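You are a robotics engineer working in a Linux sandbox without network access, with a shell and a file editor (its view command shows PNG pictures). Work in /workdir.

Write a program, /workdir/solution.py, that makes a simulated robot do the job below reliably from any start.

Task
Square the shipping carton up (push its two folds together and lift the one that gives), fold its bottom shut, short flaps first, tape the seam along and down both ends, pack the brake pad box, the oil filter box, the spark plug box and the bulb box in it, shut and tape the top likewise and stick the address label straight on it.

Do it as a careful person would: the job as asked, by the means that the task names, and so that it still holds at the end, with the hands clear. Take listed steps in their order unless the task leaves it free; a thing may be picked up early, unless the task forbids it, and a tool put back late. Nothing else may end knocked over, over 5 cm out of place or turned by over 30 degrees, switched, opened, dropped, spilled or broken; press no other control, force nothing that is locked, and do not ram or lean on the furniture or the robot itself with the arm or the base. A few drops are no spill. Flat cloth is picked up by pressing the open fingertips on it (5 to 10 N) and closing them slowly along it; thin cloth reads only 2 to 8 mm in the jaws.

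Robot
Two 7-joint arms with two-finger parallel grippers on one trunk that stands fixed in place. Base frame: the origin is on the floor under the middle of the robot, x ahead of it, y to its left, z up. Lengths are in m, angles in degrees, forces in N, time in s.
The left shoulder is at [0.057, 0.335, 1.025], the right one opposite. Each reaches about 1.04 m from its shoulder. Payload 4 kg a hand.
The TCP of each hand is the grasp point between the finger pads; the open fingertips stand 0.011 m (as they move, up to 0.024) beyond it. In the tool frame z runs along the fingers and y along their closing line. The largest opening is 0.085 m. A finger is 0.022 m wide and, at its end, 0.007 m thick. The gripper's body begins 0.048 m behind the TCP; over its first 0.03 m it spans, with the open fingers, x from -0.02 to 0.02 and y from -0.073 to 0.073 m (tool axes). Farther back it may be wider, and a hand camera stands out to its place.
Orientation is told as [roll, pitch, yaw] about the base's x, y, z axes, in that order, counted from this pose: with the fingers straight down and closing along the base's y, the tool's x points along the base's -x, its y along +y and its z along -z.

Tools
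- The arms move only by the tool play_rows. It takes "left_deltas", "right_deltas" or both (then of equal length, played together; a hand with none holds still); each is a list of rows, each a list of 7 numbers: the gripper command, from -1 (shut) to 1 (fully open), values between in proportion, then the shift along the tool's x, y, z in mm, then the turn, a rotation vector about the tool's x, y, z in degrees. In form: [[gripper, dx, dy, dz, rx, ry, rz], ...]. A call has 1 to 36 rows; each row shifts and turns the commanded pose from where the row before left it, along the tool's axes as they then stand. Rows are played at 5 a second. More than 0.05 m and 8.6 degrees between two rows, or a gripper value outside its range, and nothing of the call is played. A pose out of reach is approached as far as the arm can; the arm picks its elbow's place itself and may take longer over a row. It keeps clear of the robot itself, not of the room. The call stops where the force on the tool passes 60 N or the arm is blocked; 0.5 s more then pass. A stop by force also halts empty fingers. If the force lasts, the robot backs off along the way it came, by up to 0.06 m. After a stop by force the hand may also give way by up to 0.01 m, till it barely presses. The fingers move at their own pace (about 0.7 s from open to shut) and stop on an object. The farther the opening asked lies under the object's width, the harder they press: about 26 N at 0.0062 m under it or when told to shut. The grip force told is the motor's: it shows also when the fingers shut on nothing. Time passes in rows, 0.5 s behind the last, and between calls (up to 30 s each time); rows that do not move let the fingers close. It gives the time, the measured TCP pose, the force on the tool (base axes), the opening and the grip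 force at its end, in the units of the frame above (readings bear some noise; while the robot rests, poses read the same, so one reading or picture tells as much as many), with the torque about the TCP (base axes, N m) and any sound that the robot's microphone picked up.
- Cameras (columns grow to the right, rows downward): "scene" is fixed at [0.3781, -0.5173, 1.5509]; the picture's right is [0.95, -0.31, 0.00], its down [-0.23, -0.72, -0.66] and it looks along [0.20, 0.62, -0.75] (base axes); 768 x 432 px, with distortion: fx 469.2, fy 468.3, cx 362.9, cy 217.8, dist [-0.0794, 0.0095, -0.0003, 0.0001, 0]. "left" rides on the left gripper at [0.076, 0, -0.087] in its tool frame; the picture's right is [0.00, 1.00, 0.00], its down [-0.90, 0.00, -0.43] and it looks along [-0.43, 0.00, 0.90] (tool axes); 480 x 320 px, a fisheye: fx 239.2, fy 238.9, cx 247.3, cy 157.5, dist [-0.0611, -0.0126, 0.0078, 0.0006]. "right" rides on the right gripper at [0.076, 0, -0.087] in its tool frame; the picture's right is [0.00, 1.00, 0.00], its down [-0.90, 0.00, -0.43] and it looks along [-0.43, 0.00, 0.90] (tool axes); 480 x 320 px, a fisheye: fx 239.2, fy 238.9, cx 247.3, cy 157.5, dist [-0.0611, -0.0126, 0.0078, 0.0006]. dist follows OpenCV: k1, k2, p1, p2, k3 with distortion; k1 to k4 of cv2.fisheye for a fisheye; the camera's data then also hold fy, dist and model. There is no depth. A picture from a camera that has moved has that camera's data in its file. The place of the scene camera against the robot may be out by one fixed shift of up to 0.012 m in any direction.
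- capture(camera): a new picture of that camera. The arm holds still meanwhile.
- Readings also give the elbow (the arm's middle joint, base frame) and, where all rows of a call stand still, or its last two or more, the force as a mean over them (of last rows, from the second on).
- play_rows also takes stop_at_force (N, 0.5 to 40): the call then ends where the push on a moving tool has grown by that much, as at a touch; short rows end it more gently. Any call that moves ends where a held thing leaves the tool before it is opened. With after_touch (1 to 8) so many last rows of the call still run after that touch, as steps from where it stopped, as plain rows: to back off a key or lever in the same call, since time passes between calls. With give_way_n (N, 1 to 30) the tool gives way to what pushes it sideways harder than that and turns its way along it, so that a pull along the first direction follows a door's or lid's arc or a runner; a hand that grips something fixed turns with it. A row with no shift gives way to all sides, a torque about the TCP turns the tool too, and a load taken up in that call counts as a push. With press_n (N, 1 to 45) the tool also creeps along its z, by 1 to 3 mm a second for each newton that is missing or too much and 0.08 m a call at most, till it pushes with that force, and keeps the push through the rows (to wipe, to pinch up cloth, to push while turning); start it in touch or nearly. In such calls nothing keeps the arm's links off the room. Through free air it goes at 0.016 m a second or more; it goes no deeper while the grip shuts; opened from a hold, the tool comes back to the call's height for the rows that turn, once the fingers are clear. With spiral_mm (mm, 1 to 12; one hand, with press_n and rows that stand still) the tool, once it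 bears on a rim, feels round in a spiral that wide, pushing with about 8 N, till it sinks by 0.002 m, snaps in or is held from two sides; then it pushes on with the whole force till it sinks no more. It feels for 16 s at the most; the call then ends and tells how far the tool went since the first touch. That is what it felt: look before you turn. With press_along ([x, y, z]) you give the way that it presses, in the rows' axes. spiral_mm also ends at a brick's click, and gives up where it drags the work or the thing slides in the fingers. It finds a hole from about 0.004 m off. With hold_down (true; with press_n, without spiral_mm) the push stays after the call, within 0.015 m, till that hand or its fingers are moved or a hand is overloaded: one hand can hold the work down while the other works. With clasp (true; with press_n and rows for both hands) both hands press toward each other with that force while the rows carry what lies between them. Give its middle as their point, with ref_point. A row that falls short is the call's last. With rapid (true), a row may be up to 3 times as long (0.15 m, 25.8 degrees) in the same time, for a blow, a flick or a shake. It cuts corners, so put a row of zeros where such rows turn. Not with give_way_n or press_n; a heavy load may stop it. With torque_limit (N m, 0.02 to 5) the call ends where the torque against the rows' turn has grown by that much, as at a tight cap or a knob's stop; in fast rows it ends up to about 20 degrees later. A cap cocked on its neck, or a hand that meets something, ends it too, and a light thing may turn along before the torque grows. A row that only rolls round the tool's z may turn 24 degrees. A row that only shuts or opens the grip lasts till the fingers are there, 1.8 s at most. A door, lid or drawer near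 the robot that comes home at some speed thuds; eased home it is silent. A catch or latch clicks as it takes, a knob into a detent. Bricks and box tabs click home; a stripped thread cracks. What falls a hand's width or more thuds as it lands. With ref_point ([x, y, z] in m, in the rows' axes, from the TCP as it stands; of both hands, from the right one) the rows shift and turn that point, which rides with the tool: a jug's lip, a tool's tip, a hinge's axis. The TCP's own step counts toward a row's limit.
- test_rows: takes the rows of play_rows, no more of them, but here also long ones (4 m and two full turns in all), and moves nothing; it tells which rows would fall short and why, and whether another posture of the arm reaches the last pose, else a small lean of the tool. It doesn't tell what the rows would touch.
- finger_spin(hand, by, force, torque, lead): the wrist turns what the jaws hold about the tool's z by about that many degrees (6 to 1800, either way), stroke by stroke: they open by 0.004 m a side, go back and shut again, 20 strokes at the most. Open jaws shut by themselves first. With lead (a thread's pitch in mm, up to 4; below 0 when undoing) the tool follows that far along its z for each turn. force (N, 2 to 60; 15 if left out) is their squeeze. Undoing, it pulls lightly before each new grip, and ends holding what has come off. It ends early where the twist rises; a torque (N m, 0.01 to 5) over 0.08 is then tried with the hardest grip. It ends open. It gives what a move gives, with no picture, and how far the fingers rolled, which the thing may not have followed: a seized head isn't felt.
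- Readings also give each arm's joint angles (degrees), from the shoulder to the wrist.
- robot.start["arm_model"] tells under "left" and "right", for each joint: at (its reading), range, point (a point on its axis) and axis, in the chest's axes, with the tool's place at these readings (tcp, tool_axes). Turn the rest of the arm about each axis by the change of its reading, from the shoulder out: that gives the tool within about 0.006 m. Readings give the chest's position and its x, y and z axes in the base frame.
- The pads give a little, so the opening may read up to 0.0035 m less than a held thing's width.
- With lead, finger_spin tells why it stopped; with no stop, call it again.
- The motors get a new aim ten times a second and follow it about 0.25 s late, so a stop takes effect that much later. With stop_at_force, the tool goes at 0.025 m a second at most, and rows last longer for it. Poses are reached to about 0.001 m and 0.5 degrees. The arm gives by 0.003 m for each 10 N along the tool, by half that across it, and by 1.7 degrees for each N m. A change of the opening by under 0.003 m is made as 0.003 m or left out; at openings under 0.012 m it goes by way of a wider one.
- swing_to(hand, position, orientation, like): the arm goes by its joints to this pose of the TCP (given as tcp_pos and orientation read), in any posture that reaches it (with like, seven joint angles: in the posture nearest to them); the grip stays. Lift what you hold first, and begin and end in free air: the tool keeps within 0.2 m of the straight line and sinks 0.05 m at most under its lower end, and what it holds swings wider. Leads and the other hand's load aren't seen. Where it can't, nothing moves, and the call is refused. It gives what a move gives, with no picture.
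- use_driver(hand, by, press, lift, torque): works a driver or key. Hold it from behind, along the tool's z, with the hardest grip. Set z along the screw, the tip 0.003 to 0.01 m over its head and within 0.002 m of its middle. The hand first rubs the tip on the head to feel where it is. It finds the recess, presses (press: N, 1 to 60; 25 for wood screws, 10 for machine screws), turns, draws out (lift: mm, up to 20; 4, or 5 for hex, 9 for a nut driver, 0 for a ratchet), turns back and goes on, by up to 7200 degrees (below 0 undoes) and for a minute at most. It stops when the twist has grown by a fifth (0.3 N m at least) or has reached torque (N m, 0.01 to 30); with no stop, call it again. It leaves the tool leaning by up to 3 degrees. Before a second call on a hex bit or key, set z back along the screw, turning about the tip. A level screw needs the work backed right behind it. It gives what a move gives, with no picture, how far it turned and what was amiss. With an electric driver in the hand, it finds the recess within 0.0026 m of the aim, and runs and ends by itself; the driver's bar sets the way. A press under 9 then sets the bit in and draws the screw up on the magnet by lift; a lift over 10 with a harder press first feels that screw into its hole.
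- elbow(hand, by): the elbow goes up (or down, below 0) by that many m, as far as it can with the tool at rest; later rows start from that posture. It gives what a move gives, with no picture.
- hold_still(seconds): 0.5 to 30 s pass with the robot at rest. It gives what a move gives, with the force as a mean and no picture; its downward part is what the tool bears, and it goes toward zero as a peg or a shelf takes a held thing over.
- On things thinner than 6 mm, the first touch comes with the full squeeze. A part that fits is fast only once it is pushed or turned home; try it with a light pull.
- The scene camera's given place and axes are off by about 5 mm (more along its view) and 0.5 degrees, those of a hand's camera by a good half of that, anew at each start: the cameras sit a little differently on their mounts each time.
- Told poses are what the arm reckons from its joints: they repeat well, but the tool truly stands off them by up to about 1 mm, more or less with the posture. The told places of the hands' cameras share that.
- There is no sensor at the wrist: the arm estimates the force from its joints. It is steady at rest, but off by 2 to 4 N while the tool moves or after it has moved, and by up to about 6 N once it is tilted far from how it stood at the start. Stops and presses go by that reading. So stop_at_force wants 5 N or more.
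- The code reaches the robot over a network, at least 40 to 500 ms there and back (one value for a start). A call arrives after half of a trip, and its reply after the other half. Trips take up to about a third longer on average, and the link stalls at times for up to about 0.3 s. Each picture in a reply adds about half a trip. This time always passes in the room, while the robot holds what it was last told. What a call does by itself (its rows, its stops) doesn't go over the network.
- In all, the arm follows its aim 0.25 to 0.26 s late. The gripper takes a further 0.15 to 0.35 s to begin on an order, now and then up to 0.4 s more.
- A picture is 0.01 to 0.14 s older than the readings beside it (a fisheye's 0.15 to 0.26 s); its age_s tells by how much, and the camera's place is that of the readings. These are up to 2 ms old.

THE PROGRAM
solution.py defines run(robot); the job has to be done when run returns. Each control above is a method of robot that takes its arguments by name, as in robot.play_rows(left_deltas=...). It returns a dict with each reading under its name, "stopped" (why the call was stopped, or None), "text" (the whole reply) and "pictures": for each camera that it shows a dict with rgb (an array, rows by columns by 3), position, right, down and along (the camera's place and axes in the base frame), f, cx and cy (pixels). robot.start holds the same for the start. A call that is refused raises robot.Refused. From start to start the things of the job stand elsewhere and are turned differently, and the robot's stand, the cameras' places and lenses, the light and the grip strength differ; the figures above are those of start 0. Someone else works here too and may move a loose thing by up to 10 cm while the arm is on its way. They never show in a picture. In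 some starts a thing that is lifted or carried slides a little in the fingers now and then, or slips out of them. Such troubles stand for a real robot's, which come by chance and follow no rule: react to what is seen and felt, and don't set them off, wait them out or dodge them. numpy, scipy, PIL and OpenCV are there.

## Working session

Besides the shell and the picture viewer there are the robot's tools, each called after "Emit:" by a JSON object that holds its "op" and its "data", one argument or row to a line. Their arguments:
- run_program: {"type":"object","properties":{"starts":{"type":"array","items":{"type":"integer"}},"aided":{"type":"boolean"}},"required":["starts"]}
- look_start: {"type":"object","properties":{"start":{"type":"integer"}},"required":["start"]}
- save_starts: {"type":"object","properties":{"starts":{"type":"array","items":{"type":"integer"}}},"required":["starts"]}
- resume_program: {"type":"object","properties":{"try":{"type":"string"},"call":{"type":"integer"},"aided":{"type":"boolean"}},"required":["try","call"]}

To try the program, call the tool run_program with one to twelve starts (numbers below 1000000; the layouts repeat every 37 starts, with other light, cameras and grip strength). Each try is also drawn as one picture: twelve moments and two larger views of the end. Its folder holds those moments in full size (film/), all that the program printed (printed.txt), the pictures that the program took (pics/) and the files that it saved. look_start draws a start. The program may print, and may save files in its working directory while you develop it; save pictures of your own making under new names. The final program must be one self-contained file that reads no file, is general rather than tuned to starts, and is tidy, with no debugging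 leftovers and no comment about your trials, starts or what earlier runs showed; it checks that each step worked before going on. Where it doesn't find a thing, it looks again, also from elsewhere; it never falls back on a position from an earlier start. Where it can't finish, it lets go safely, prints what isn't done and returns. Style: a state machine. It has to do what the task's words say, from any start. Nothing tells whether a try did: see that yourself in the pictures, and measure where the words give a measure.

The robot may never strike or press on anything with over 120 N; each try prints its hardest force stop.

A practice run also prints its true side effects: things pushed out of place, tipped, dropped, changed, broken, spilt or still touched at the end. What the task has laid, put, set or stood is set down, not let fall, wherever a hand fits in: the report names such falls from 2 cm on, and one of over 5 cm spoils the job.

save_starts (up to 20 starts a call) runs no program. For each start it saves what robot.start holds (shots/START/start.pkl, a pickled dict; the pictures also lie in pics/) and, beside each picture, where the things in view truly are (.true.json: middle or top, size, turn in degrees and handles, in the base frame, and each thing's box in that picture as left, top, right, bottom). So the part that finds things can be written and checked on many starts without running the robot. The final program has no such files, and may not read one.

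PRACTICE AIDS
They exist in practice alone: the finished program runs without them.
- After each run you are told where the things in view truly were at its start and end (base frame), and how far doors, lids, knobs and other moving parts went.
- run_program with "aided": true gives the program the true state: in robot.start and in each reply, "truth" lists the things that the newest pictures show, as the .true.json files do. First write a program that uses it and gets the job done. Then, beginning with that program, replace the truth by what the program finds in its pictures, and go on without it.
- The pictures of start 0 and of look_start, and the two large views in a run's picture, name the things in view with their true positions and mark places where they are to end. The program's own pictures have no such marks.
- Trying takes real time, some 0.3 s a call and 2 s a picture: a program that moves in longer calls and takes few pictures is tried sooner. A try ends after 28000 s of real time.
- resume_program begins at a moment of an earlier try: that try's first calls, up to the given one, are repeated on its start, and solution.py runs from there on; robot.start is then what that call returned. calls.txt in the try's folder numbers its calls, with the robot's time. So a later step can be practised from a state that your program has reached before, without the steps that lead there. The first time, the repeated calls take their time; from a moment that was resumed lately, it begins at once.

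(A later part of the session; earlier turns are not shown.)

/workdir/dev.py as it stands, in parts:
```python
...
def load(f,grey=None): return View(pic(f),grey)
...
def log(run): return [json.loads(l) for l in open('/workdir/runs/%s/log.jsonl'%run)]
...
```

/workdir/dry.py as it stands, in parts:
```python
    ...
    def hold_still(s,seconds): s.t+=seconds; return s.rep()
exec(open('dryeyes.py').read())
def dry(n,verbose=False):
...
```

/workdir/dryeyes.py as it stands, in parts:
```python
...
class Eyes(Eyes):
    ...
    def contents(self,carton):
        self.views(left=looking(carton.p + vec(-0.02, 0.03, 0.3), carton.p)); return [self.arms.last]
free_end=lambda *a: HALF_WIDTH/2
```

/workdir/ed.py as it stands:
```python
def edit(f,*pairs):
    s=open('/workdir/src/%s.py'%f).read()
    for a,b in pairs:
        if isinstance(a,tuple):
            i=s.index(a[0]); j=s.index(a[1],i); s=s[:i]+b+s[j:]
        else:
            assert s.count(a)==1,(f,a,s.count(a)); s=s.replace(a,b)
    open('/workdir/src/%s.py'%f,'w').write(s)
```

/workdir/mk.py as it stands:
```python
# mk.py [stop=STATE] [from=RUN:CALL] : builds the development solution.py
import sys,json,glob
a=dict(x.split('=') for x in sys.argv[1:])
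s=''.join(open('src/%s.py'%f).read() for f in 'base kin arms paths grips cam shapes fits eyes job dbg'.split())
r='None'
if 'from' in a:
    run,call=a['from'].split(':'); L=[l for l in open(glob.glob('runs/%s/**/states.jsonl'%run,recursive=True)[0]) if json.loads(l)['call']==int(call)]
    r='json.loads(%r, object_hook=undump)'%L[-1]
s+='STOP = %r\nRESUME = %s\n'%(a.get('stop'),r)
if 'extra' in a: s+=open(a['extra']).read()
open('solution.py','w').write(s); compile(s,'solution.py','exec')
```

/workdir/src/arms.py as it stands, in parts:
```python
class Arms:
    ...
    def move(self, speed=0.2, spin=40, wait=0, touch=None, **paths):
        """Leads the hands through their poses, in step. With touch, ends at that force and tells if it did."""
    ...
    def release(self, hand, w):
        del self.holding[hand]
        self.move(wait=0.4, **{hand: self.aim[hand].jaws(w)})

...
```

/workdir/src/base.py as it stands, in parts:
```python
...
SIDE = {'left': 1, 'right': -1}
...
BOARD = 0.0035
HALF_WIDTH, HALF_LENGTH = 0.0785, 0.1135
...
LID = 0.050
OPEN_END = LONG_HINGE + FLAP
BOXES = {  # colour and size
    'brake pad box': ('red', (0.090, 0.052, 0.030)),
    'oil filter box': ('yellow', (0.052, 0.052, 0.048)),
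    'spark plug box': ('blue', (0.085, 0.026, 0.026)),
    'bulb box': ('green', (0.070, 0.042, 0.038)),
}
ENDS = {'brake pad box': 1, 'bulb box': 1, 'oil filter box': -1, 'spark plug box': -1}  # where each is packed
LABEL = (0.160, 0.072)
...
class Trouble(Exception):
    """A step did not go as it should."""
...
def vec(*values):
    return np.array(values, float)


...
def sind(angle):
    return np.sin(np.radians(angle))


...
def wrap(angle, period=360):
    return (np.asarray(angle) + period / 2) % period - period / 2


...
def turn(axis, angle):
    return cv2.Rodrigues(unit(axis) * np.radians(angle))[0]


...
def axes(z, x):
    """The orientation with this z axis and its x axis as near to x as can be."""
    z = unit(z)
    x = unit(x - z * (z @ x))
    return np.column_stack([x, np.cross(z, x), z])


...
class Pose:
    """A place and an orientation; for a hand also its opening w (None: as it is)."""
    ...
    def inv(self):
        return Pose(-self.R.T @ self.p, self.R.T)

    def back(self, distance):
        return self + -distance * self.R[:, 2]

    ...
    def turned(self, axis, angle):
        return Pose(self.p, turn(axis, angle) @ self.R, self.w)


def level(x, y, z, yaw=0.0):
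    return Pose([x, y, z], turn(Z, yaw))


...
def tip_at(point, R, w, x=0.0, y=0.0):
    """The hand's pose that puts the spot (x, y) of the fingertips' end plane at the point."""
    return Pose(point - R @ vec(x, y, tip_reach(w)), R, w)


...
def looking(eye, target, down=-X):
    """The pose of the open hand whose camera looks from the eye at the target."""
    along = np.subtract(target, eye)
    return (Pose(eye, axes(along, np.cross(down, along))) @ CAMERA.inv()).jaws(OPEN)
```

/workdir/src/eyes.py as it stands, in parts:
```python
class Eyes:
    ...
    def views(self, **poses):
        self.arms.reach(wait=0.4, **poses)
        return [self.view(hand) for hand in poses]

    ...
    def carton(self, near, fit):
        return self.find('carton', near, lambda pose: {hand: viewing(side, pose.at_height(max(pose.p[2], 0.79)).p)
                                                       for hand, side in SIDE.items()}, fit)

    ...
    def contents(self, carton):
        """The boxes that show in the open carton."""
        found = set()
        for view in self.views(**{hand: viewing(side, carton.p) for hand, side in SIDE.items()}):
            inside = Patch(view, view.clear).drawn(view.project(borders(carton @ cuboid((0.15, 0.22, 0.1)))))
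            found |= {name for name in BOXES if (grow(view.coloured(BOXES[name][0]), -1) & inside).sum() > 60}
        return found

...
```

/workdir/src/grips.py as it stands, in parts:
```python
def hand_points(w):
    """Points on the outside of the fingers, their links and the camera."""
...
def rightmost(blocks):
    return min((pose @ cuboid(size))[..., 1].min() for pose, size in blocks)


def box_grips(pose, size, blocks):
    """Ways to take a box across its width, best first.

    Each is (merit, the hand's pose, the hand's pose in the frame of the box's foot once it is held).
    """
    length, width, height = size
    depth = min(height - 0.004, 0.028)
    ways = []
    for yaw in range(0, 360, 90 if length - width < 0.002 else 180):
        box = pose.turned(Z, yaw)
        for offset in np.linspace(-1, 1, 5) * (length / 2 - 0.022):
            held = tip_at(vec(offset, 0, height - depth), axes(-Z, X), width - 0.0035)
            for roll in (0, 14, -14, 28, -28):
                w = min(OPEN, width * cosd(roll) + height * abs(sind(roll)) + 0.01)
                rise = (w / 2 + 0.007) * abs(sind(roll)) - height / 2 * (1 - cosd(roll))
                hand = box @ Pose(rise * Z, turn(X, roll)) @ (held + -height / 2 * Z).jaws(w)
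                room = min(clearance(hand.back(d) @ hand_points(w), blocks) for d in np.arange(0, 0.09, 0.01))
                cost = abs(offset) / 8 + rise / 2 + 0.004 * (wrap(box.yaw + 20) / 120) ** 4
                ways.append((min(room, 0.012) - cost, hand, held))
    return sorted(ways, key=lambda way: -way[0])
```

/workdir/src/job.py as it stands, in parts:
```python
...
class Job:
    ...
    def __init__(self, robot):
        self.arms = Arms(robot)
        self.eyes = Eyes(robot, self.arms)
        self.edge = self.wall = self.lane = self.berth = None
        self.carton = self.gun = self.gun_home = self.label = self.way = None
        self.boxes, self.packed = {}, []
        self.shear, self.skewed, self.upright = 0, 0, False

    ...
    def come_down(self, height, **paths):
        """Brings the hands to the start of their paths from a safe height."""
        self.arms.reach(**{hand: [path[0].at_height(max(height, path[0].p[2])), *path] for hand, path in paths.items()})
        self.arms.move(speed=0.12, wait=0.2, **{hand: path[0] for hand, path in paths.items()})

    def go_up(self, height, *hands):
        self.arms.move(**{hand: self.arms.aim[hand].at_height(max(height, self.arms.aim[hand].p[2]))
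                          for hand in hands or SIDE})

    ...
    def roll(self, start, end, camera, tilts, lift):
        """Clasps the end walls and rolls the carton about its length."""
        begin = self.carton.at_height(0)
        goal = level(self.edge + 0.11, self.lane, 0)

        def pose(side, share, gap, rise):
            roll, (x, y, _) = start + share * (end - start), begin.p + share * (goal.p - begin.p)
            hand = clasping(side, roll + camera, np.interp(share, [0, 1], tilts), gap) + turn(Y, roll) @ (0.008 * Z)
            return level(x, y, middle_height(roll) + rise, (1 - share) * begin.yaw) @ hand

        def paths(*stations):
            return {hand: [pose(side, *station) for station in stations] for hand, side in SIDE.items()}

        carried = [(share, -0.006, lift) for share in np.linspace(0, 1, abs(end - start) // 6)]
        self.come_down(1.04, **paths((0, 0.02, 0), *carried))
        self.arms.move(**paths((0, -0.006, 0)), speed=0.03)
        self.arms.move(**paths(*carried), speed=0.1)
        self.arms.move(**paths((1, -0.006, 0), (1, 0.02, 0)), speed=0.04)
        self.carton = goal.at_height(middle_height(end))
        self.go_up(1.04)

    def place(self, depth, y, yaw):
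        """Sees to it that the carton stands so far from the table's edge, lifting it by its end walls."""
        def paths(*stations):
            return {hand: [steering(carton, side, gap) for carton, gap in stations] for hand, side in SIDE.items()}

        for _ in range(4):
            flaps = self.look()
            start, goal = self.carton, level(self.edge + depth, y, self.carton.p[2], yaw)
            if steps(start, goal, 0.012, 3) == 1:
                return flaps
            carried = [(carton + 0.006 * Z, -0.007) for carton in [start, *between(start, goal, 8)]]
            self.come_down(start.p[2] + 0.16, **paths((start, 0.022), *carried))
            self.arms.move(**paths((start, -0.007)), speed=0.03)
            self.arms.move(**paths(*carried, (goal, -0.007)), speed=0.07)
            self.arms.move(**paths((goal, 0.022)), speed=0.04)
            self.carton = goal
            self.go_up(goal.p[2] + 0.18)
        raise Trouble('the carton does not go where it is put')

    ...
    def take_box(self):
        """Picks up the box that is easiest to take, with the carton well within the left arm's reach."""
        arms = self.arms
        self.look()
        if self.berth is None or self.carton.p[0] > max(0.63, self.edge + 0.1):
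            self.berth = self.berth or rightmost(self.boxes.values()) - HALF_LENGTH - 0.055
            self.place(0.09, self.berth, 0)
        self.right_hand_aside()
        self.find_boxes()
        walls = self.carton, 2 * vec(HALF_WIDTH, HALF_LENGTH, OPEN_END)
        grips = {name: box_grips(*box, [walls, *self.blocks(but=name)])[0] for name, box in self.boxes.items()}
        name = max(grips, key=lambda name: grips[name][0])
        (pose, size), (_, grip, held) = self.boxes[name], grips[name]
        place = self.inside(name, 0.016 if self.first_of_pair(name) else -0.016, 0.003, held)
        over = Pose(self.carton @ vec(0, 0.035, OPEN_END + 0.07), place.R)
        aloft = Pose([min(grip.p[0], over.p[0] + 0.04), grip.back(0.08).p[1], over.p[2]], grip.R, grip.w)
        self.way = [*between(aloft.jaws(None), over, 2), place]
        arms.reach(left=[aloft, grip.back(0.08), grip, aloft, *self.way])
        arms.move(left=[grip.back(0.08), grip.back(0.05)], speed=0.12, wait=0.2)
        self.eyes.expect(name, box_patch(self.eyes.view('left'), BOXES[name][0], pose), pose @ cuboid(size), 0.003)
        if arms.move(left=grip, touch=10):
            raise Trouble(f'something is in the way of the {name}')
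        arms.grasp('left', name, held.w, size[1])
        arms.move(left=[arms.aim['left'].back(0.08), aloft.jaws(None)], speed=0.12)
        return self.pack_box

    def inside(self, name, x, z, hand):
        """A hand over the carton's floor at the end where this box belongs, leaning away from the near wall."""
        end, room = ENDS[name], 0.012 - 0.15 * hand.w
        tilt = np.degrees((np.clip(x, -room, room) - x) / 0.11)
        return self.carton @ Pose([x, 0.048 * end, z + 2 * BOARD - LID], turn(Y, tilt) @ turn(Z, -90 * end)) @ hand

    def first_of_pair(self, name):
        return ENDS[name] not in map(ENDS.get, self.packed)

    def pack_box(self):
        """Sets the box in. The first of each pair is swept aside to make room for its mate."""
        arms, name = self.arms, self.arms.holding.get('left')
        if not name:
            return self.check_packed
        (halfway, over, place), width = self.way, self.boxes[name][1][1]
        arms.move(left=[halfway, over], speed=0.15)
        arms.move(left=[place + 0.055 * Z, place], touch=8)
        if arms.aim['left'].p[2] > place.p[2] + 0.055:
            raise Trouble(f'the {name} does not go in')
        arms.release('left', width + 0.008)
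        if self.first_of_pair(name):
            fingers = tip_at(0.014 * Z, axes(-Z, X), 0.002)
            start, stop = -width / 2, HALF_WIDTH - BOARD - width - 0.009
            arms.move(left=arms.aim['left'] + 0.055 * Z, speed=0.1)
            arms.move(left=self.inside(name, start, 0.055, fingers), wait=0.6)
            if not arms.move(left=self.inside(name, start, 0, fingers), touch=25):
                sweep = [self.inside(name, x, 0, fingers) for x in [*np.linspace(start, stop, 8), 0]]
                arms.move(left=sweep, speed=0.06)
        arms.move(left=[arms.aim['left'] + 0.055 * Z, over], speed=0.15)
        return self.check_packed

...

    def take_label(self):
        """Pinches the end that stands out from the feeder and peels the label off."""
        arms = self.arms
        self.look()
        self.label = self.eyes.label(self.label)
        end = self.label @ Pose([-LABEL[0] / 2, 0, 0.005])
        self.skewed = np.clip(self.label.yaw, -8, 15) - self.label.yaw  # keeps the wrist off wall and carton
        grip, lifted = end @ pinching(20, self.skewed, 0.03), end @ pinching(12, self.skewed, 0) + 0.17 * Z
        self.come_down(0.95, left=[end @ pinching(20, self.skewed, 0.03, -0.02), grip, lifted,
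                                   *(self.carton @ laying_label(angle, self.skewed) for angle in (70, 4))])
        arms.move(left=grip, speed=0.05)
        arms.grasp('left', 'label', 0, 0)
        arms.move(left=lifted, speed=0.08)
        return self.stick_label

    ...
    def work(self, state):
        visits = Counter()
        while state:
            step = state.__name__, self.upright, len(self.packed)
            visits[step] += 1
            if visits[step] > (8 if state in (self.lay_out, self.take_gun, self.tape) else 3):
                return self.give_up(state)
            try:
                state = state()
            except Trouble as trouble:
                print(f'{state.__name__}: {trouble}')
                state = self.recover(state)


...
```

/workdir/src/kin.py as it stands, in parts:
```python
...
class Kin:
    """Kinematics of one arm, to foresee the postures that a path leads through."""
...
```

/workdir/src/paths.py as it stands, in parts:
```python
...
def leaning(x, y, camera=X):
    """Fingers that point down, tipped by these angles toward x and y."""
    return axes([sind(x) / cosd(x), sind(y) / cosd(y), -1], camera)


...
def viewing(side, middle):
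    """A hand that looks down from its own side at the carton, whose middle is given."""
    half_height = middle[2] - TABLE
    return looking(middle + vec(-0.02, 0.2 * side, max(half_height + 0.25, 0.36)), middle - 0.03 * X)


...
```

```bash
cd /workdir && cp -r src old/src_060 && cat > e1.py <<'E'
from ed import *
edit('base',(("ENDS = {","LABEL = "),'''SLOTS = {  # by which long wall each box is packed and where along it, so that the fingers fit in any order
    'brake pad box': (1, 0.057), 'oil filter box': (-1, -0.016), 'spark plug box': (-1, 0.059), 'bulb box': (1, -0.066),
}
'''))
edit('grips',("def box_grips(pose, size, blocks):","def box_grips(name, pose, size, blocks):"),
("depth = min(height - 0.004, 0.028)","depth = min(height - 0.006, 0.024)"),
("""            held = tip_at(vec(offset, 0, height - depth), axes(-Z, X), width - 0.0035)
""","""            pitch = np.degrees(max(0, abs(SLOTS[name][1]) - offset - 0.048) / 0.11)  # away from the carton's end wall
            held = tip_at(vec(offset, 0, height - depth + 0.008 * sind(pitch)), leaning(-pitch, 0), width - 0.0035)
"""),
("""    return sorted(ways, key=lambda way: -way[0])
""","""    return sorted(ways, key=lambda way: -way[0])


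def packing(name, width, held):
    \"\"\"The hand that sets a box down in its slot, in the carton's frame. It leans to keep its links off the wall.\"\"\"
    side, y = SLOTS[name]
    foot = vec(0, y, 2 * BOARD - LID + 0.002 + width / 2 * sind(17))
    hand = Pose(foot, turn(Y, -17 * side) @ turn(Z, -90 * np.sign(y))) @ held
    outmost = max(side * (hand @ hand_points(width + 0.007))[:, 0])
    return hand + side * (HALF_WIDTH - 2 * BOARD - outmost) * X
"""))
edit('job',("        self.boxes, self.packed = {}, []\n        self.shear, self.skewed, self.upright = 0, 0, False","        self.boxes, self.shear, self.skewed, self.upright = {}, 0, 0, False"),
("box_grips(*box, [walls","box_grips(name, *box, [walls"),
("place = self.inside(name, 0.016 if self.first_of_pair(name) else -0.016, 0.003, held)","place = self.carton @ packing(name, size[1], held)"),
(("    def inside(self, name, x, z, hand):","    def take_label(self):"),'''    def pack_box(self):
        """Sets the box down in the carton."""
        arms, name = self.arms, self.arms.holding.get('left')
        if not name:
            return self.check_packed
        halfway, over, place = self.way
        arms.move(left=[halfway, over], speed=0.15)
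        arms.move(left=[place + 0.055 * Z, place], touch=8)
        if arms.aim['left'].p[2] > place.p[2] + 0.045:
            raise Trouble(f'the {name} does not go in')
        arms.release('left', place.w + 0.011)
        arms.move(left=arms.aim['left'] + 0.055 * Z, speed=0.05)
        arms.move(left=over, speed=0.15)
        return self.check_packed

    def check_packed(self):
        for name in self.eyes.contents(self.carton):
            self.boxes.pop(name, None)
        return self.take_box if self.boxes else self.fold

'''),
("len(self.packed)","len(self.boxes)"))
s=open('dryeyes.py').read().replace("self.views(left=looking(carton.p + vec(-0.02, 0.03, 0.3), carton.p))","self.views(**{hand: viewing(side, carton.p) for hand, side in SIDE.items()})"); open('dryeyes.py','w').write(s)
E
python3 e1.py && python3 mk.py && tail -22 dry.py && timeout 550 python3 dry.py 32v 14 22 16 0 5 2>&1 | cut -c1-260 | grep -E "box|^[0-9]"
```

```text
        A={h:armpts(r.k[h],q[h]) for h in SIDE}; A2={h:np.vstack([A[h],np.linspace(P[h].back(0.15).p,P[h].back(0.05).p,5)]) for h in SIDE}
        d=cKDTree(A2['left']).query(A2['right'])[0].min()
        w=W.setdefault(tag,dict(sl=0,sr=0,aa=9,wall=9,hh=999,sw=9)); w['q']=q
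        w['sl']=max(w['sl'],r.k['left'].strain([q['left']])); w['sr']=max(w['sr'],r.k['right'].strain([q['right']])); w['aa']=min(w['aa'],d)
        w['wall']=min(w['wall'],LAY[N]['wall']-max(A['left'][:,1].max()+0.05,(P['left']@hand_points(P['left'].w))[:,1].max()))
        if d<0.2: w['hh']=min(w['hh'],gap(hp(P['left'])[::3],hp(P['right'])[::3]))
        if hold.get('right'): w['hh']=min(w['hh'],gap(P['right']@GUN_GRIP.inv()@GUNPTS[::3],hp(P['left'])[::3]),gap(P['right']@GUN_GRIP.inv()@GUNPTS[::3],A['left'])-48)
        if free and form is not None:
            for h in SIDE:
                if last[h] is P[h]: continue
                pts=np.vstack([hp(P[h])[::7],A[h]-0.045*Z])
                if hold.get(h)=='tape gun': pts=np.vstack([pts,P[h]@GUN_GRIP.inv()@GUNPTS[::5]])
                top=(C@form)[...,2].max()
                w['sw']=min(w['sw'],clearance(pts,[(C.at_height(top-0.2),(0.157 if C.p[2]>0.75 else 0.25,0.227,0.4)),(level(job.edge+0.5,0,0.315),(1,2,1))]))
        last=P
    print('== %d t=%.0f %s swings %s'%(n,r.t,err,len(r.swings)))
    for i,(tag,w) in enumerate(W.items()):
        if verbose or (i and (w['sl']>6 or w['sr']>6 or w['aa']<0.118 or w['wall']<0.015 or w['hh']<12 or w['sw']<0.02 and 'check_tape' not in tag)):
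            print('   %-28s str %.1f %.1f aa %.3f hh %3.0f wall %.3f sw %.3f'%(tag,w['sl'],w['sr'],w['aa'],w['hh'],w['wall'],w['sw']),*([np.round(w['q'][h]).astype(int).tolist() for h in SIDE] if verbose else []))
    return r
if __name__=='__main__':
    for a in sys.argv[1:]: dry(int(a.strip('v')),'v' in a); sys.stdout.flush()
== 32 t=334 FAIL True [('take_box', 318), ('reach', 96), ('ease', 108)] the work is out of the left arm's reach swings 4
   Bcheck_boxes:155/right_hand_aside:42 str 0.0 0.0 aa 0.448 hh 999 wall 0.113 sw 0.129 [8, 44, 11, 58, -41, 81, -82] [-19, 23, 6, 89, -43, 63, 36]
   Bcheck_boxes:156/find_boxes:35/look str 0.0 0.0 aa 0.550 hh 999 wall 0.078 sw 0.120 [6, 34, 8, 79, 3, 45, -1] [-19, 23, 6, 89, -43, 63, 36]
   Ttake_box:304/look:46/look   str 0.2 0.2 aa 0.337 hh 999 wall 0.114 sw 0.123 [40, 20, 27, 94, -43, 42, 3] [-32, 20, -32, 96, -25, 45, 12]
   Ttake_box:307/place:76/look:46/look str 0.2 0.6 aa 0.337 hh 999 wall 0.084 sw 0.057 [23, 14, 19, 101, -43, 44, 14] [-16, 16, -28, 100, -25, 38, 1]
   Ttake_box:307/place:81       str 0.1 0.6 aa 0.342 hh 999 wall 0.113 sw 0.032 [3, 55, -5, 85, -62, 45, 136] [-40, 69, -51, 79, 1, 47, 107]
   Ttake_box:307/place:82       str 0.1 0.5 aa 0.328 hh 999 wall 0.113 sw 9.000 [6, 56, -6, 84, -63, 44, 134] [-38, 68, -51, 81, 1, 43, 106]
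   Ttake_box:307/place:83       str 0.1 0.5 aa 0.328 hh 999 wall 0.089 sw 9.000 [-4, 53, -5, 90, -61, 48, 143] [-30, 66, -51, 89, -1, 32, 100]
   Ttake_box:307/place:84       str 0.9 0.5 aa 0.342 hh 999 wall 0.074 sw 9.000 [-7, 53, -4, 90, -60, 50, 144] [-33, 66, -51, 88, 0, 34, 102]
   Ttake_box:307/place:86       str 0.5 0.6 aa 0.386 hh 999 wall 0.078 sw 9.000 [-4, 38, 0, 84, -52, 64, 125] [-34, 51, -56, 82, -5, 50, 94]
   Ttake_box:308/right_hand_aside:42 str 0.1 0.2 aa 0.377 hh 999 wall 0.113 sw 0.148 [23, 14, 19, 101, -43, 44, 14] [-33, 17, -28, 99, -31, 48, 20]
   Ttake_box:309/find_boxes:35/look str 0.5 0.2 aa 0.459 hh 999 wall 0.078 sw 0.034 [17, 36, 27, 80, -13, 45, 11] [-33, 17, -28, 99, -31, 48, 20]
```

```bash
cd /workdir && cat > t3.py <<'E'
from dev import *
LAY=json.load(open('layouts.json'))
S=vec(0.057,0.335,1.025)
k=Kin(pickle.load(open('shots/0/start.pkl','rb')),'left'); print(k.points[:2]); S=k.points[1]
rows=[]
for n,L in LAY.items():
    boxes={k:(level(*v),BOXES[k][1]) for k,v in L['boxes'].items()}
    C=level(L['edge']+0.09,rightmost(boxes.values())-HALF_LENGTH-0.055,0.79)
    out=[]
    for name,(pose,size) in boxes.items():
        held=box_grips(name,pose,size,[b for m,b in boxes.items() if m!=name])[0][2]
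        place=C@packing(name,size[1],held); over=Pose(C@vec(0,0.035,OPEN_END+0.07),place.R)
        out.append([round(1000*np.linalg.norm(p.back(0.31).p-S)) for p in(over,place)])
    rows.append((np.max(out),n,C.p[:2],out))
for r in sorted(rows)[::-1][:10]: print(r)
E
python3 t3.py
```

```text
[[0.06   0.3298 0.8965]
 [0.0572 0.3344 1.0249]]
(np.int64(782), '32', array([ 0.624 , -0.0089]), [[635, 591], [770, 733], [782, 702], [598, 619]])
(np.int64(744), '7', array([ 0.566 , -0.0302]), [[605, 556], [730, 695], [744, 662], [563, 586]])
(np.int64(738), '15', array([ 0.57  , -0.0101]), [[596, 547], [725, 688], [738, 655], [557, 576]])
(np.int64(730), '4', array([ 0.564, -0.005]), [[589, 539], [718, 680], [730, 647], [550, 568]])
(np.int64(724), '11', array([0.57  , 0.0215]), [[579, 529], [712, 672], [724, 640], [543, 557]])
(np.int64(720), '13', array([0.562 , 0.0153]), [[577, 526], [708, 668], [720, 636], [548, 562]])
(np.int64(716), '8', array([0.576 , 0.0524]), [[568, 519], [706, 662], [716, 633], [535, 545]])
(np.int64(711), '30', array([ 0.518 , -0.0406]), [[579, 525], [696, 662], [711, 627], [534, 557]])
(np.int64(706), '29', array([ 0.516 , -0.0336]), [[574, 519], [692, 656], [706, 621], [529, 551]])
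(np.int64(706), '26', array([ 0.518 , -0.0297]), [[573, 518], [691, 655], [706, 621], [528, 550]])
```

```bash
cd /workdir && cat > e1.py <<'E'
from ed import *
edit('grips',("pitch = np.degrees(max(0, abs(SLOTS[name][1]) - offset - 0.048) / 0.11)","pitch = max(5, np.degrees((abs(SLOTS[name][1]) - offset - 0.048) / 0.11))"),
(("def packing(","    outmost = "),'''def packing(name, width, held):
    """The hand with a box over the carton, and in the box's slot, where it leans to keep its links off the wall."""
    side, y = SLOTS[name]
    over = level(0, 0.035, OPEN_END + 0.04, -90 * np.sign(y))
    foot = Pose([0, y, 2 * BOARD - LID + 0.002 + width / 2 * sind(17)], over.R)
    hand = foot.turned(Y, -17 * side) @ held
'''),("    return hand + side","    return over @ held, hand + side"))
edit('job',("""        place = self.carton @ packing(name, size[1], held)
        over = Pose(self.carton @ vec(0, 0.035, OPEN_END + 0.07), place.R)
""","""        over, place = (self.carton @ hand for hand in packing(name, size[1], held))
"""),("max(0.63, self.edge + 0.1)","max(0.6, self.edge + 0.092)"),("self.place(0.09, self.berth, 0)","self.place(0.08, self.berth, 0)"))
E
python3 e1.py && python3 mk.py && (timeout 550 python3 dry.py 32 7 15 4 11 13 8 30 29 26 0 1 2 3 5 6 9 10 > d1.txt 2>&1 & timeout 550 python3 dry.py 12 14 16 17 18 19 20 21 22 23 24 25 27 28 31 33 34 35 36 > d2.txt 2>&1; wait); cat d1.txt d2.txt | grep -v Bstand | cut -c1-200
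```

```text
== 32 t=714  swings 11
== 7 t=718  swings 14
== 15 t=686  swings 6
== 4 t=707  swings 10
== 11 t=701  swings 7
== 13 t=708  swings 9
== 8 t=704  swings 8
== 30 t=712  swings 13
== 29 t=715  swings 11
== 26 t=706  swings 14
== 0 t=719  swings 17
== 1 t=686  swings 12
== 2 t=728  swings 17
== 3 t=703  swings 11
== 5 t=702  swings 13
== 6 t=720  swings 15
   Tstick_label:381             str 8.0 0.2 aa 0.241 hh 999 wall 0.091 sw 9.000
   Tstick_label:382             str 8.0 0.2 aa 0.190 hh  20 wall 0.091 sw 9.000
   Tstick_label:384             str 8.0 0.3 aa 0.304 hh 999 wall 0.091 sw 9.000
   Tcheck_label:388/right_hand_aside:42 str 8.0 0.3 aa 0.322 hh 999 wall 0.091 sw 0.148
   Tcheck_label:390/look        str 8.0 0.2 aa 0.289 hh 999 wall 0.091 sw 0.102
== 9 t=720  swings 18
== 10 t=729  swings 18
== 12 t=736  swings 21
== 14 t=703  swings 11
== 16 t=700  swings 11
== 17 t=706  swings 14
== 18 t=712  swings 18
== 19 t=717  swings 12
   Ttake_box:307/place:76/look:46/look str 1.8 1.8 aa 0.337 hh 999 wall 0.092 sw 0.005
== 20 t=716  swings 15
== 21 t=718  swings 15
   Btape:254                    str 0.4 1.3 aa 0.368 hh 202 wall 0.166 sw 0.015
== 22 t=709  swings 17
== 23 t=723  swings 17
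== 24 t=722  swings 18
   Ttake_label:354              str 6.9 0.2 aa 0.497 hh 999 wall 0.111 sw 0.030
   Tstick_label:368             str 7.6 0.2 aa 0.266 hh 999 wall 0.058 sw 9.000
   Tstick_label:381             str 6.5 0.2 aa 0.241 hh 999 wall 0.064 sw 9.000
   Tstick_label:382             str 6.4 0.2 aa 0.190 hh  19 wall 0.064 sw 9.000
   Tstick_label:384             str 6.4 0.2 aa 0.304 hh 999 wall 0.064 sw 9.000
   Tcheck_label:388/right_hand_aside:42 str 6.4 0.2 aa 0.322 hh 999 wall 0.064 sw 0.148
   Tcheck_label:390/look        str 6.4 0.1 aa 0.289 hh 999 wall 0.064 sw 0.102
== 25 t=720  swings 15
== 27 t=714  swings 16
   Ttake_box:317                str 3.2 0.8 aa 0.501 hh 999 wall -0.003 sw 0.074
== 28 t=713  swings 15
== 31 t=719  swings 19
   Ttake_box:307/place:76/look:46/look str 1.8 2.3 aa 0.337 hh 999 wall 0.047 sw 0.000
== 33 t=724  swings 19
   Btape:271/lead_gun:94        str 1.4 1.2 aa 0.113 hh  23 wall 0.176 sw 9.000
   Btape:274                    str 7.9 1.4 aa 0.155 hh  46 wall 0.065 sw 9.000
   Btape:275/lead_gun:94        str 7.9 4.0 aa 0.166 hh  43 wall 0.065 sw 9.000
   Btape:276                    str 7.9 2.9 aa 0.513 hh 374 wall 0.065 sw 9.000
   Bput_gun_back:281/set_gun_down:132 str 7.9 4.3 aa 0.490 hh 345 wall 0.065 sw 0.055
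   Bput_gun_back:281/set_gun_down:134 str 7.9 0.0 aa 0.636 hh 554 wall 0.065 sw 9.000
   Bput_gun_back:281/set_gun_down:135 str 7.9 0.0 aa 0.662 hh 590 wall 0.065 sw 9.000
   Bput_gun_back:281/set_gun_down:137/let_go_of_gun:140 str 7.9 0.0 aa 0.662 hh 999 wall 0.065 sw 9.000
   Bput_gun_back:281/set_gun_down:137/let_go_of_gun:141 str 7.9 0.0 aa 0.619 hh 999 wall 0.065 sw 9.000
== 34 t=707  swings 14
== 35 t=703  swings 13
== 36 t=707  swings 13
```

```bash
cd /workdir && cat > e1.py <<'E'
from ed import *
edit('job',("self.come_down(start.p[2] + 0.16, **paths","self.come_down(1.02, **paths"),("self.go_up(goal.p[2] + 0.18)","self.go_up(1.04)"))
E
python3 e1.py && python3 mk.py && (timeout 550 python3 dry.py 32 19 31 7 > d1.txt 2>&1 & timeout 550 python3 dry.py 27v 0 12 > d2.txt 2>&1; wait); grep -v Bstand d1.txt | cut -c1-200; grep -E "==|take_box:31[0-9] " d2.txt; sed -n 317p src/job.py
cat > fin.py <<'E'
# fin.py RUNPREFIX : boxes and label at the end, in the carton's frame
from dev import *
for f in sorted(glob.glob('runs/%s*'%sys.argv[1])):
    run=f.split('/')[-1]; last={}; C=None
    for d in log(run):
        T={t['name']:t for t in d.get('truth',[]) if 'centre' in t}
        if 'shipping carton left wall' in T and 'shipping carton right wall' in T:
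            a,b=(vec(*T['shipping carton %s wall'%s]['centre']) for s in SIDE); C=level(*(a+b)/2,np.degrees(np.arctan2(b[0]-a[0],a[1]-b[1])))
        for n,t in T.items():
            if C and (n in BOXES and 'check_packed' in d['tag'] or n=='address label'): last[n]='%s %s %d°/%d'%(n[:3],(1000*(C.inv()@t['centre'])).round().astype(int),wrap(t['yaw']-C.yaw,90),t['tilt'])
    print(run[4:],*last.values())
E
```

```text
== 32 t=716  swings 11
== 19 t=719  swings 12
== 31 t=722  swings 19
== 7 t=718  swings 13
== 27 t=715  swings 16
   Ttake_box:317                str 3.2 0.9 aa 0.501 hh 999 wall -0.004 sw 0.074 [24, 17, -2, 106, 33, 42, 30] [-69, 3, -49, 115, -40, 54, 36]
   Ttake_box:318                str 3.0 0.9 aa 0.481 hh 999 wall 0.105 sw 9.000 [29, 38, 10, 109, 47, 19, 13] [-69, 3, -49, 115, -40, 54, 36]
== 0 t=720  swings 14
== 12 t=733  swings 19
        arms.reach(left=[aloft, grip.back(0.08), grip, aloft, *self.way])
```

Emit:
{"op": "run_program", "data": {
  "starts": [7,27,33,6],
  "aided": true
}}

```text
start 7: the program ran to its end; ended at 933 s after 413 calls; force stops 0; side effects: none; picture: runs/061_start7/film.png
truly, at the start (base frame, m): brake pad box middle [0.552, 0.185, 0.755], turned 86.0 degrees; shipping carton inside top [0.622, 0.01, 0.818], turned -90.0 degrees; oil filter box middle [0.562, 0.354, 0.764], turned -84.0 degrees; spark plug box middle [0.639, 0.207, 0.753], turned -81.0 degrees; bulb box middle [0.649, 0.337, 0.759], turned -99.0 degrees; address label middle [0.826, 0.213, 0.815], turned -68.0 degrees; shipping carton front bottom flap middle [0.578, 0.01, 0.742], turned to 0.0 degrees (shut 90.0, open 0.0); shipping carton back bottom flap middle [0.578, -0.14, 0.751], turned to 0.0 degrees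 (shut 90.0, open 0.0); shipping carton left bottom flap middle [0.582, 0.045, 0.748], turned to 0.0 degrees (shut 90.0, open 0.0); shipping carton right bottom flap middle [0.582, -0.175, 0.744], turned to -0.0 degrees (shut 90.0, open 0.0); shipping carton left wall middle [0.665, 0.045, 0.748], turned to 2.0 degrees (shut 90.0, open 0.0); shipping carton back wall middle [0.665, -0.14, 0.751], turned to 178.0 degrees (shut 90.0, open 0.0); shipping carton right wall middle [0.665, -0.175, 0.744], turned to 2.0 degrees (shut 90.0, open 0.0)
truly, at the end (base frame, m): shipping carton middle [0.668, -0.092, 0.79], turned -90.0 degrees; address label middle [0.632, -0.096, 0.84], turned -180.0 degrees; red tape gun middle [0.702, -0.391, 0.769], turned 21.0 degrees; shipping carton left top flap middle [0.592, -0.018, 0.834], turned to 90.0 degrees (shut 90.0, open 0.0); shipping carton back top flap middle [0.553, -0.092, 0.838], turned to 90.2 degrees (shut 90.0, open 0.0); shipping carton right wall middle [0.591, -0.204, 0.79], turned to 89.9 degrees (shut 90.0, open 0.0); shipping carton left wall middle [0.592, 0.02, 0.79], turned to 89.9 degrees (shut 90.0, open 0.0); shipping carton front top flap middle [0.63, -0.092, 0.838], turned to 90.3 degrees (shut 90.0, open 0.0); shipping carton right top flap middle [0.591, -0.165, 0.834], turned to 90.0 degrees (shut 90.0, open 0.0); shipping carton back wall middle [0.515, -0.092, 0.79], turned to 90.1 degrees (shut 90.0, open 0.0); label feeder middle [0.815, 0.211, 0.777], turned -68.0 degrees; polishing cloth middle [1.023, -0.451, 0.757], its own corners [[0.996, -0.309, 0.741], [1.003, -0.431, 0.741], [0.96, -0.571, 0.741], [1.118, -0.551, 0.741]], 33% lying open
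truly, parts that move: shipping carton front bottom flap turns from 90 (shut) to 0 (open) degrees: 0 at the start, 0 to 90.3 on the way, 90 at the end; shipping carton back bottom flap turns from 90 (shut) to 0 (open) degrees: 0 at the start, 0 to 90.3 on the way, 90 at the end; shipping carton left bottom flap turns from 90 (shut) to 0 (open) degrees: 0 at the start, 0 to 104.4 on the way, 89.7 at the end; shipping carton right bottom flap turns from 90 (shut) to 0 (open) degrees: -0 at the start, -0 to 91.7 on the way, 89.7 at the end; shipping carton left wall turns from 90 (shut) to 0 (open) degrees: 2 at the start, 2 to 133.1 on the way, 89.9 at the end; shipping carton back wall turns from 90 (shut) to 0 (open) degrees: 178 at the start, 46.9 to 178 on the way, 90.1 at the end; shipping carton right wall turns from 90 (shut) to 0 (open) degrees: 2 at the start, 2 to 133.1 on the way, 89.9 at the end; shipping carton left top flap turns from 90 (shut) to 0 (open) degrees: 0 at the start, 0 to 104.5 on the way, 90 at the end

start 27: the program ran to its end; ended at 847 s after 356 calls; force stops 0; side effects: pk gun is still touched; picture: runs/061_start27/film.png
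truly, at the start (base frame, m): shipping carton middle [0.615, 0.01, 0.742], turned -90.0 degrees; brake pad box middle [0.503, 0.173, 0.755], turned -166.0 degrees; shipping carton inside top [0.572, 0.01, 0.818], turned -90.0 degrees; oil filter box middle [0.507, 0.302, 0.764], turned -110.0 degrees; spark plug box middle [0.626, 0.233, 0.753], turned -80.0 degrees; bulb box middle [0.611, 0.362, 0.759], turned -93.0 degrees; address label middle [0.753, 0.24, 0.815], turned -104.0 degrees; shipping carton back bottom flap middle [0.528, -0.14, 0.751], turned to 0.0 degrees (shut 90.0, open 0.0); shipping carton front bottom flap middle [0.528, 0.01, 0.742], turned to 0.0 degrees (shut 90.0, open 0.0); shipping carton right bottom flap middle [0.532, -0.175, 0.744], turned to -0.0 degrees (shut 90.0, open 0.0); shipping carton left bottom flap middle [0.532, 0.045, 0.748], turned to 0.0 degrees (shut 90.0, open 0.0); shipping carton back wall middle [0.614, -0.14, 0.751], turned to 178.0 degrees (shut 90.0, open 0.0); shipping carton right wall middle [0.614, -0.175, 0.744], turned to 2.0 degrees (shut 90.0, open 0.0); shipping carton left wall middle [0.615, 0.045, 0.748], turned to 2.0 degrees (shut 90.0, open 0.0); label feeder middle [0.756, 0.239, 0.777], turned -104.0 degrees; shipping carton back top flap middle [0.701, -0.14, 0.751], turned to 0.0 degrees (shut 90.0, open 0.0)
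truly, at the end (base frame, m): shipping carton middle [0.55, -0.201, 0.864], turned -44.0 degrees; brake pad box middle [0.538, 0.138, 0.755], turned 180.0 degrees; shipping carton inside top [0.603, -0.146, 0.906], turned -44.0 degrees; oil filter box middle [0.507, 0.302, 0.764], turned -110.0 degrees; spark plug box middle [0.626, 0.233, 0.753], turned -80.0 degrees; bulb box middle [0.611, 0.362, 0.759], turned -93.0 degrees; address label middle [0.753, 0.24, 0.815], turned -104.0 degrees; red tape gun middle [0.53, -0.068, 1.271], turned -48.0 degrees; shipping carton back bottom flap middle [0.631, -0.119, 0.912], turned to 90.2 degrees (shut 90.0, open 0.0); shipping carton front bottom flap middle [0.576, -0.174, 0.912], turned to 90.2 degrees (shut 90.0, open 0.0); shipping carton left bottom flap middle [0.551, -0.095, 0.908], turned to 89.9 degrees (shut 90.0, open 0.0); shipping carton right bottom flap middle [0.657, -0.198, 0.908], turned to 89.9 degrees (shut 90.0, open 0.0); shipping carton back wall middle [0.658, -0.092, 0.864], turned to 90.5 degrees (shut 90.0, open 0.0); shipping carton left wall middle [0.524, -0.068, 0.864], turned to 89.5 degrees (shut 90.0, open 0.0); shipping carton right wall middle [0.684, -0.225, 0.864], turned to 89.5 degrees (shut 90.0, open 0.0); shipping carton back top flap middle [0.656, -0.094, 0.778], turned to 4.1 degrees (shut 90.0, open 0.0)
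truly, parts that move: shipping carton back bottom flap turns from 90 (shut) to 0 (open) degrees: 0 at the start, 0 to 90.3 on the way, 90.2 at the end; shipping carton front bottom flap turns from 90 (shut) to 0 (open) degrees: 0 at the start, 0 to 90.3 on the way, 90.2 at the end; shipping carton right bottom flap turns from 90 (shut) to 0 (open) degrees: -0 at the start, -0 to 95.6 on the way, 89.9 at the end; shipping carton left bottom flap turns from 90 (shut) to 0 (open) degrees: 0 at the start, 0 to 104.7 on the way, 89.9 at the end; shipping carton back wall turns from 90 (shut) to 0 (open) degrees: 178 at the start, 47.9 to 178 on the way, 90.5 at the end; shipping carton right wall turns from 90 (shut) to 0 (open) degrees: 2 at the start, 2 to 132.2 on the way, 89.5 at the end; shipping carton left wall turns from 90 (shut) to 0 (open) degrees: 2 at the start, 2 to 132.2 on the way, 89.5 at the end; shipping carton back top flap turns from 90 (shut) to 0 (open) degrees: 0 at the start, -0.6 to 6.3 on the way, 4.1 at the end
square: something lies beside the folds
tape: right hand out of reach, approached as far as the arm can: row 5 (row 5: the arm would meet the robot's body; short by 0.005 m and 0.0 degrees)
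tape: right hand out of reach, approached as far as the arm can: row 5 (row 5: the arm would meet the robot's body; short by 0.008 m and 0.0 degrees)
tape: stopped (left hand): the arm was blocked; the commanded pose is now the measured one
tape: stopped in row 20 (right hand): the arm was blocked (hand on the other arm); the commanded pose is now the measured one
tape: the tape gun sits badly in the hand
tape: right hand out of reach, approached as far as the arm can: row 6 (row 6: the arm would meet the robot's body; short by 0.003 m and 0.0 degrees)
Not done: the job from the step "tape" on.

start 33: the program ran to its end; ended at 467 s after 251 calls; force stops 0; side effects: none; picture: runs/061_start33/film.png
truly, at the start (base frame, m): brake pad box middle [0.514, 0.267, 0.755], turned 1.0 degrees; shipping carton inside top [0.546, 0.106, 0.818], turned -102.0 degrees; oil filter box middle [0.499, 0.373, 0.764], turned -76.0 degrees; spark plug box middle [0.627, 0.279, 0.753], turned 176.0 degrees; bulb box middle [0.604, 0.383, 0.759], turned -113.0 degrees; address label middle [0.76, 0.315, 0.815], turned -72.0 degrees; shipping carton back bottom flap middle [0.472, -0.032, 0.751], turned to 0.0 degrees (shut 90.0, open 0.0); shipping carton right bottom flap middle [0.469, -0.067, 0.744], turned to -0.0 degrees (shut 90.0, open 0.0); shipping carton back wall middle [0.557, -0.049, 0.751], turned to 178.0 degrees (shut 90.0, open 0.0); shipping carton front bottom flap middle [0.502, 0.115, 0.742], turned to 0.0 degrees (shut 90.0, open 0.0); shipping carton right wall middle [0.55, -0.084, 0.744], turned to 2.0 degrees (shut 90.0, open 0.0); shipping carton left bottom flap middle [0.513, 0.149, 0.748], turned to 0.0 degrees (shut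 90.0, open 0.0); shipping carton left wall middle [0.594, 0.132, 0.748], turned to 2.0 degrees (shut 90.0, open 0.0); label feeder middle [0.763, 0.316, 0.777], turned -72.0 degrees; shipping carton back top flap middle [0.641, -0.066, 0.751], turned to 0.0 degrees (shut 90.0, open 0.0); shipping carton right top flap middle [0.63, -0.1, 0.744], turned to -0.0 degrees (shut 90.0, open 0.0)
truly, at the end (base frame, m): shipping carton middle [0.574, 0.071, 0.79], turned -90.0 degrees; brake pad box middle [0.514, 0.267, 0.755], turned 1.0 degrees; oil filter box middle [0.499, 0.373, 0.764], turned -76.0 degrees; spark plug box middle [0.627, 0.279, 0.753], turned 176.0 degrees; bulb box middle [0.604, 0.383, 0.759], turned -113.0 degrees; address label middle [0.76, 0.315, 0.815], turned -72.0 degrees; shipping carton left top flap middle [0.498, 0.183, 0.872], turned to -0.0 degrees (shut 90.0, open 0.0); shipping carton right top flap middle [0.497, -0.041, 0.872], turned to 0.0 degrees (shut 90.0, open 0.0); shipping carton front top flap middle [0.574, 0.071, 0.876], turned to 0.8 degrees (shut 90.0, open 0.0); label feeder middle [0.763, 0.316, 0.777], turned -72.0 degrees; shipping carton left wall middle [0.498, 0.183, 0.79], turned to 89.9 degrees (shut 90.0, open 0.0); shipping carton right wall middle [0.497, -0.041, 0.79], turned to 89.9 degrees (shut 90.0, open 0.0); shipping carton back top flap middle [0.421, 0.071, 0.876], turned to 1.2 degrees (shut 90.0, open 0.0); shipping carton left bottom flap middle [0.498, 0.145, 0.746], turned to 89.9 degrees (shut 90.0, open 0.0); shipping carton front bottom flap middle [0.536, 0.071, 0.742], turned to 90.2 degrees (shut 90.0, open 0.0); carton leaflet middle [0.964, 0.294, 0.873], turned -89.0 degrees
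truly, parts that move: shipping carton back bottom flap turns from 90 (shut) to 0 (open) degrees: 0 at the start, 0 to 90.3 on the way, 90.2 at the end; shipping carton right bottom flap turns from 90 (shut) to 0 (open) degrees: -0 at the start, -0 to 96.3 on the way, 89.9 at the end; shipping carton back wall turns from 90 (shut) to 0 (open) degrees: 178 at the start, 47.4 to 178 on the way, 90.1 at the end; shipping carton front bottom flap turns from 90 (shut) to 0 (open) degrees: 0 at the start, 0 to 90.3 on the way, 90.2 at the end; shipping carton right wall turns from 90 (shut) to 0 (open) degrees: 2 at the start, 2 to 132.6 on the way, 89.9 at the end; shipping carton left bottom flap turns from 90 (shut) to 0 (open) degrees: 0 at the start, 0 to 104.9 on the way, 89.9 at the end; shipping carton left wall turns from 90 (shut) to 0 (open) degrees: 2 at the start, 2 to 132.6 on the way, 89.9 at the end; shipping carton back top flap turns from 90 (shut) to 0 (open) degrees: 0 at the start, 0 to 3.6 on the way, 1.2 at the end
take_box: the spark plug box is not where it was
take_box: the spark plug box is not where it was
take_box: the spark plug box is not where it was
Not done: the job from the step "take box" on.

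start 6: the program ran to its end; ended at 940 s after 414 calls; force stops 0; side effects: none; picture: runs/061_start6/film.png
truly, at the start (base frame, m): brake pad box middle [0.495, 0.269, 0.755], turned 7.0 degrees; shipping carton inside top [0.555, 0.062, 0.818], turned -90.0 degrees; oil filter box middle [0.523, 0.388, 0.764], turned -113.0 degrees; spark plug box middle [0.609, 0.231, 0.753], turned 174.0 degrees; bulb box middle [0.607, 0.373, 0.759], turned -66.0 degrees; address label middle [0.779, 0.276, 0.815], turned -90.0 degrees; shipping carton back bottom flap middle [0.511, -0.088, 0.751], turned to 0.0 degrees (shut 90.0, open 0.0); shipping carton right bottom flap middle [0.515, -0.124, 0.744], turned to -0.0 degrees (shut 90.0, open 0.0); shipping carton back wall middle [0.597, -0.088, 0.751], turned to 178.0 degrees (shut 90.0, open 0.0); shipping carton front bottom flap middle [0.511, 0.061, 0.742], turned to 0.0 degrees (shut 90.0, open 0.0); shipping carton right wall middle [0.598, -0.124, 0.744], turned to 2.0 degrees (shut 90.0, open 0.0); shipping carton left bottom flap middle [0.515, 0.097, 0.748], turned to 0.0 degrees (shut 90.0, open 0.0); shipping carton left wall middle [0.597, 0.097, 0.748], turned to 2.0 degrees (shut 90.0, open 0.0); shipping carton back top flap middle [0.684, -0.088, 0.751], turned to 0.0 degrees (shut 90.0, open 0.0); shipping carton right top flap middle [0.68, -0.123, 0.744], turned to -0.0 degrees (shut 90.0, open 0.0); shipping carton front top flap middle [0.684, 0.062, 0.742], turned to 0.0 degrees (shut 90.0, open 0.0)
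truly, at the end (base frame, m): shipping carton middle [0.619, -0.051, 0.79], turned -90.0 degrees; address label middle [0.582, -0.052, 0.84], turned 179.0 degrees; red tape gun middle [0.685, -0.391, 0.769], turned 26.0 degrees; shipping carton left top flap middle [0.542, 0.023, 0.834], turned to 90.0 degrees (shut 90.0, open 0.0); shipping carton back top flap middle [0.503, -0.05, 0.838], turned to 90.2 degrees (shut 90.0, open 0.0); shipping carton front top flap middle [0.58, -0.051, 0.838], turned to 90.3 degrees (shut 90.0, open 0.0); shipping carton back wall middle [0.465, -0.05, 0.79], turned to 90.1 degrees (shut 90.0, open 0.0); shipping carton right wall middle [0.541, -0.162, 0.79], turned to 89.9 degrees (shut 90.0, open 0.0); shipping carton right top flap middle [0.541, -0.124, 0.834], turned to 90.0 degrees (shut 90.0, open 0.0); polishing cloth middle [0.973, -0.401, 0.757], its own corners [[0.946, -0.259, 0.741], [0.953, -0.381, 0.741], [0.91, -0.521, 0.741], [1.068, -0.501, 0.741]], 33% lying open; label feeder middle [0.767, 0.275, 0.777], turned -90.0 degrees
truly, parts that move: shipping carton back bottom flap turns from 90 (shut) to 0 (open) degrees: 0 at the start, 0 to 90.3 on the way, 90 at the end; shipping carton right bottom flap turns from 90 (shut) to 0 (open) degrees: -0 at the start, -0 to 96.4 on the way, 89.7 at the end; shipping carton back wall turns from 90 (shut) to 0 (open) degrees: 178 at the start, 46.8 to 178 on the way, 90.1 at the end; shipping carton front bottom flap turns from 90 (shut) to 0 (open) degrees: 0 at the start, 0 to 90.3 on the way, 90 at the end; shipping carton right wall turns from 90 (shut) to 0 (open) degrees: 2 at the start, 2 to 133.2 on the way, 89.9 at the end; shipping carton left bottom flap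 turns from 90 (shut) to 0 (open) degrees: 0 at the start, 0 to 104.4 on the way, 89.7 at the end; shipping carton left wall turns from 90 (shut) to 0 (open) degrees: 2 at the start, 2 to 133.2 on the way, 89.9 at the end; shipping carton back top flap turns from 90 (shut) to 0 (open) degrees: 0 at the start, -1 to 90.3 on the way, 90.2 at the end
```

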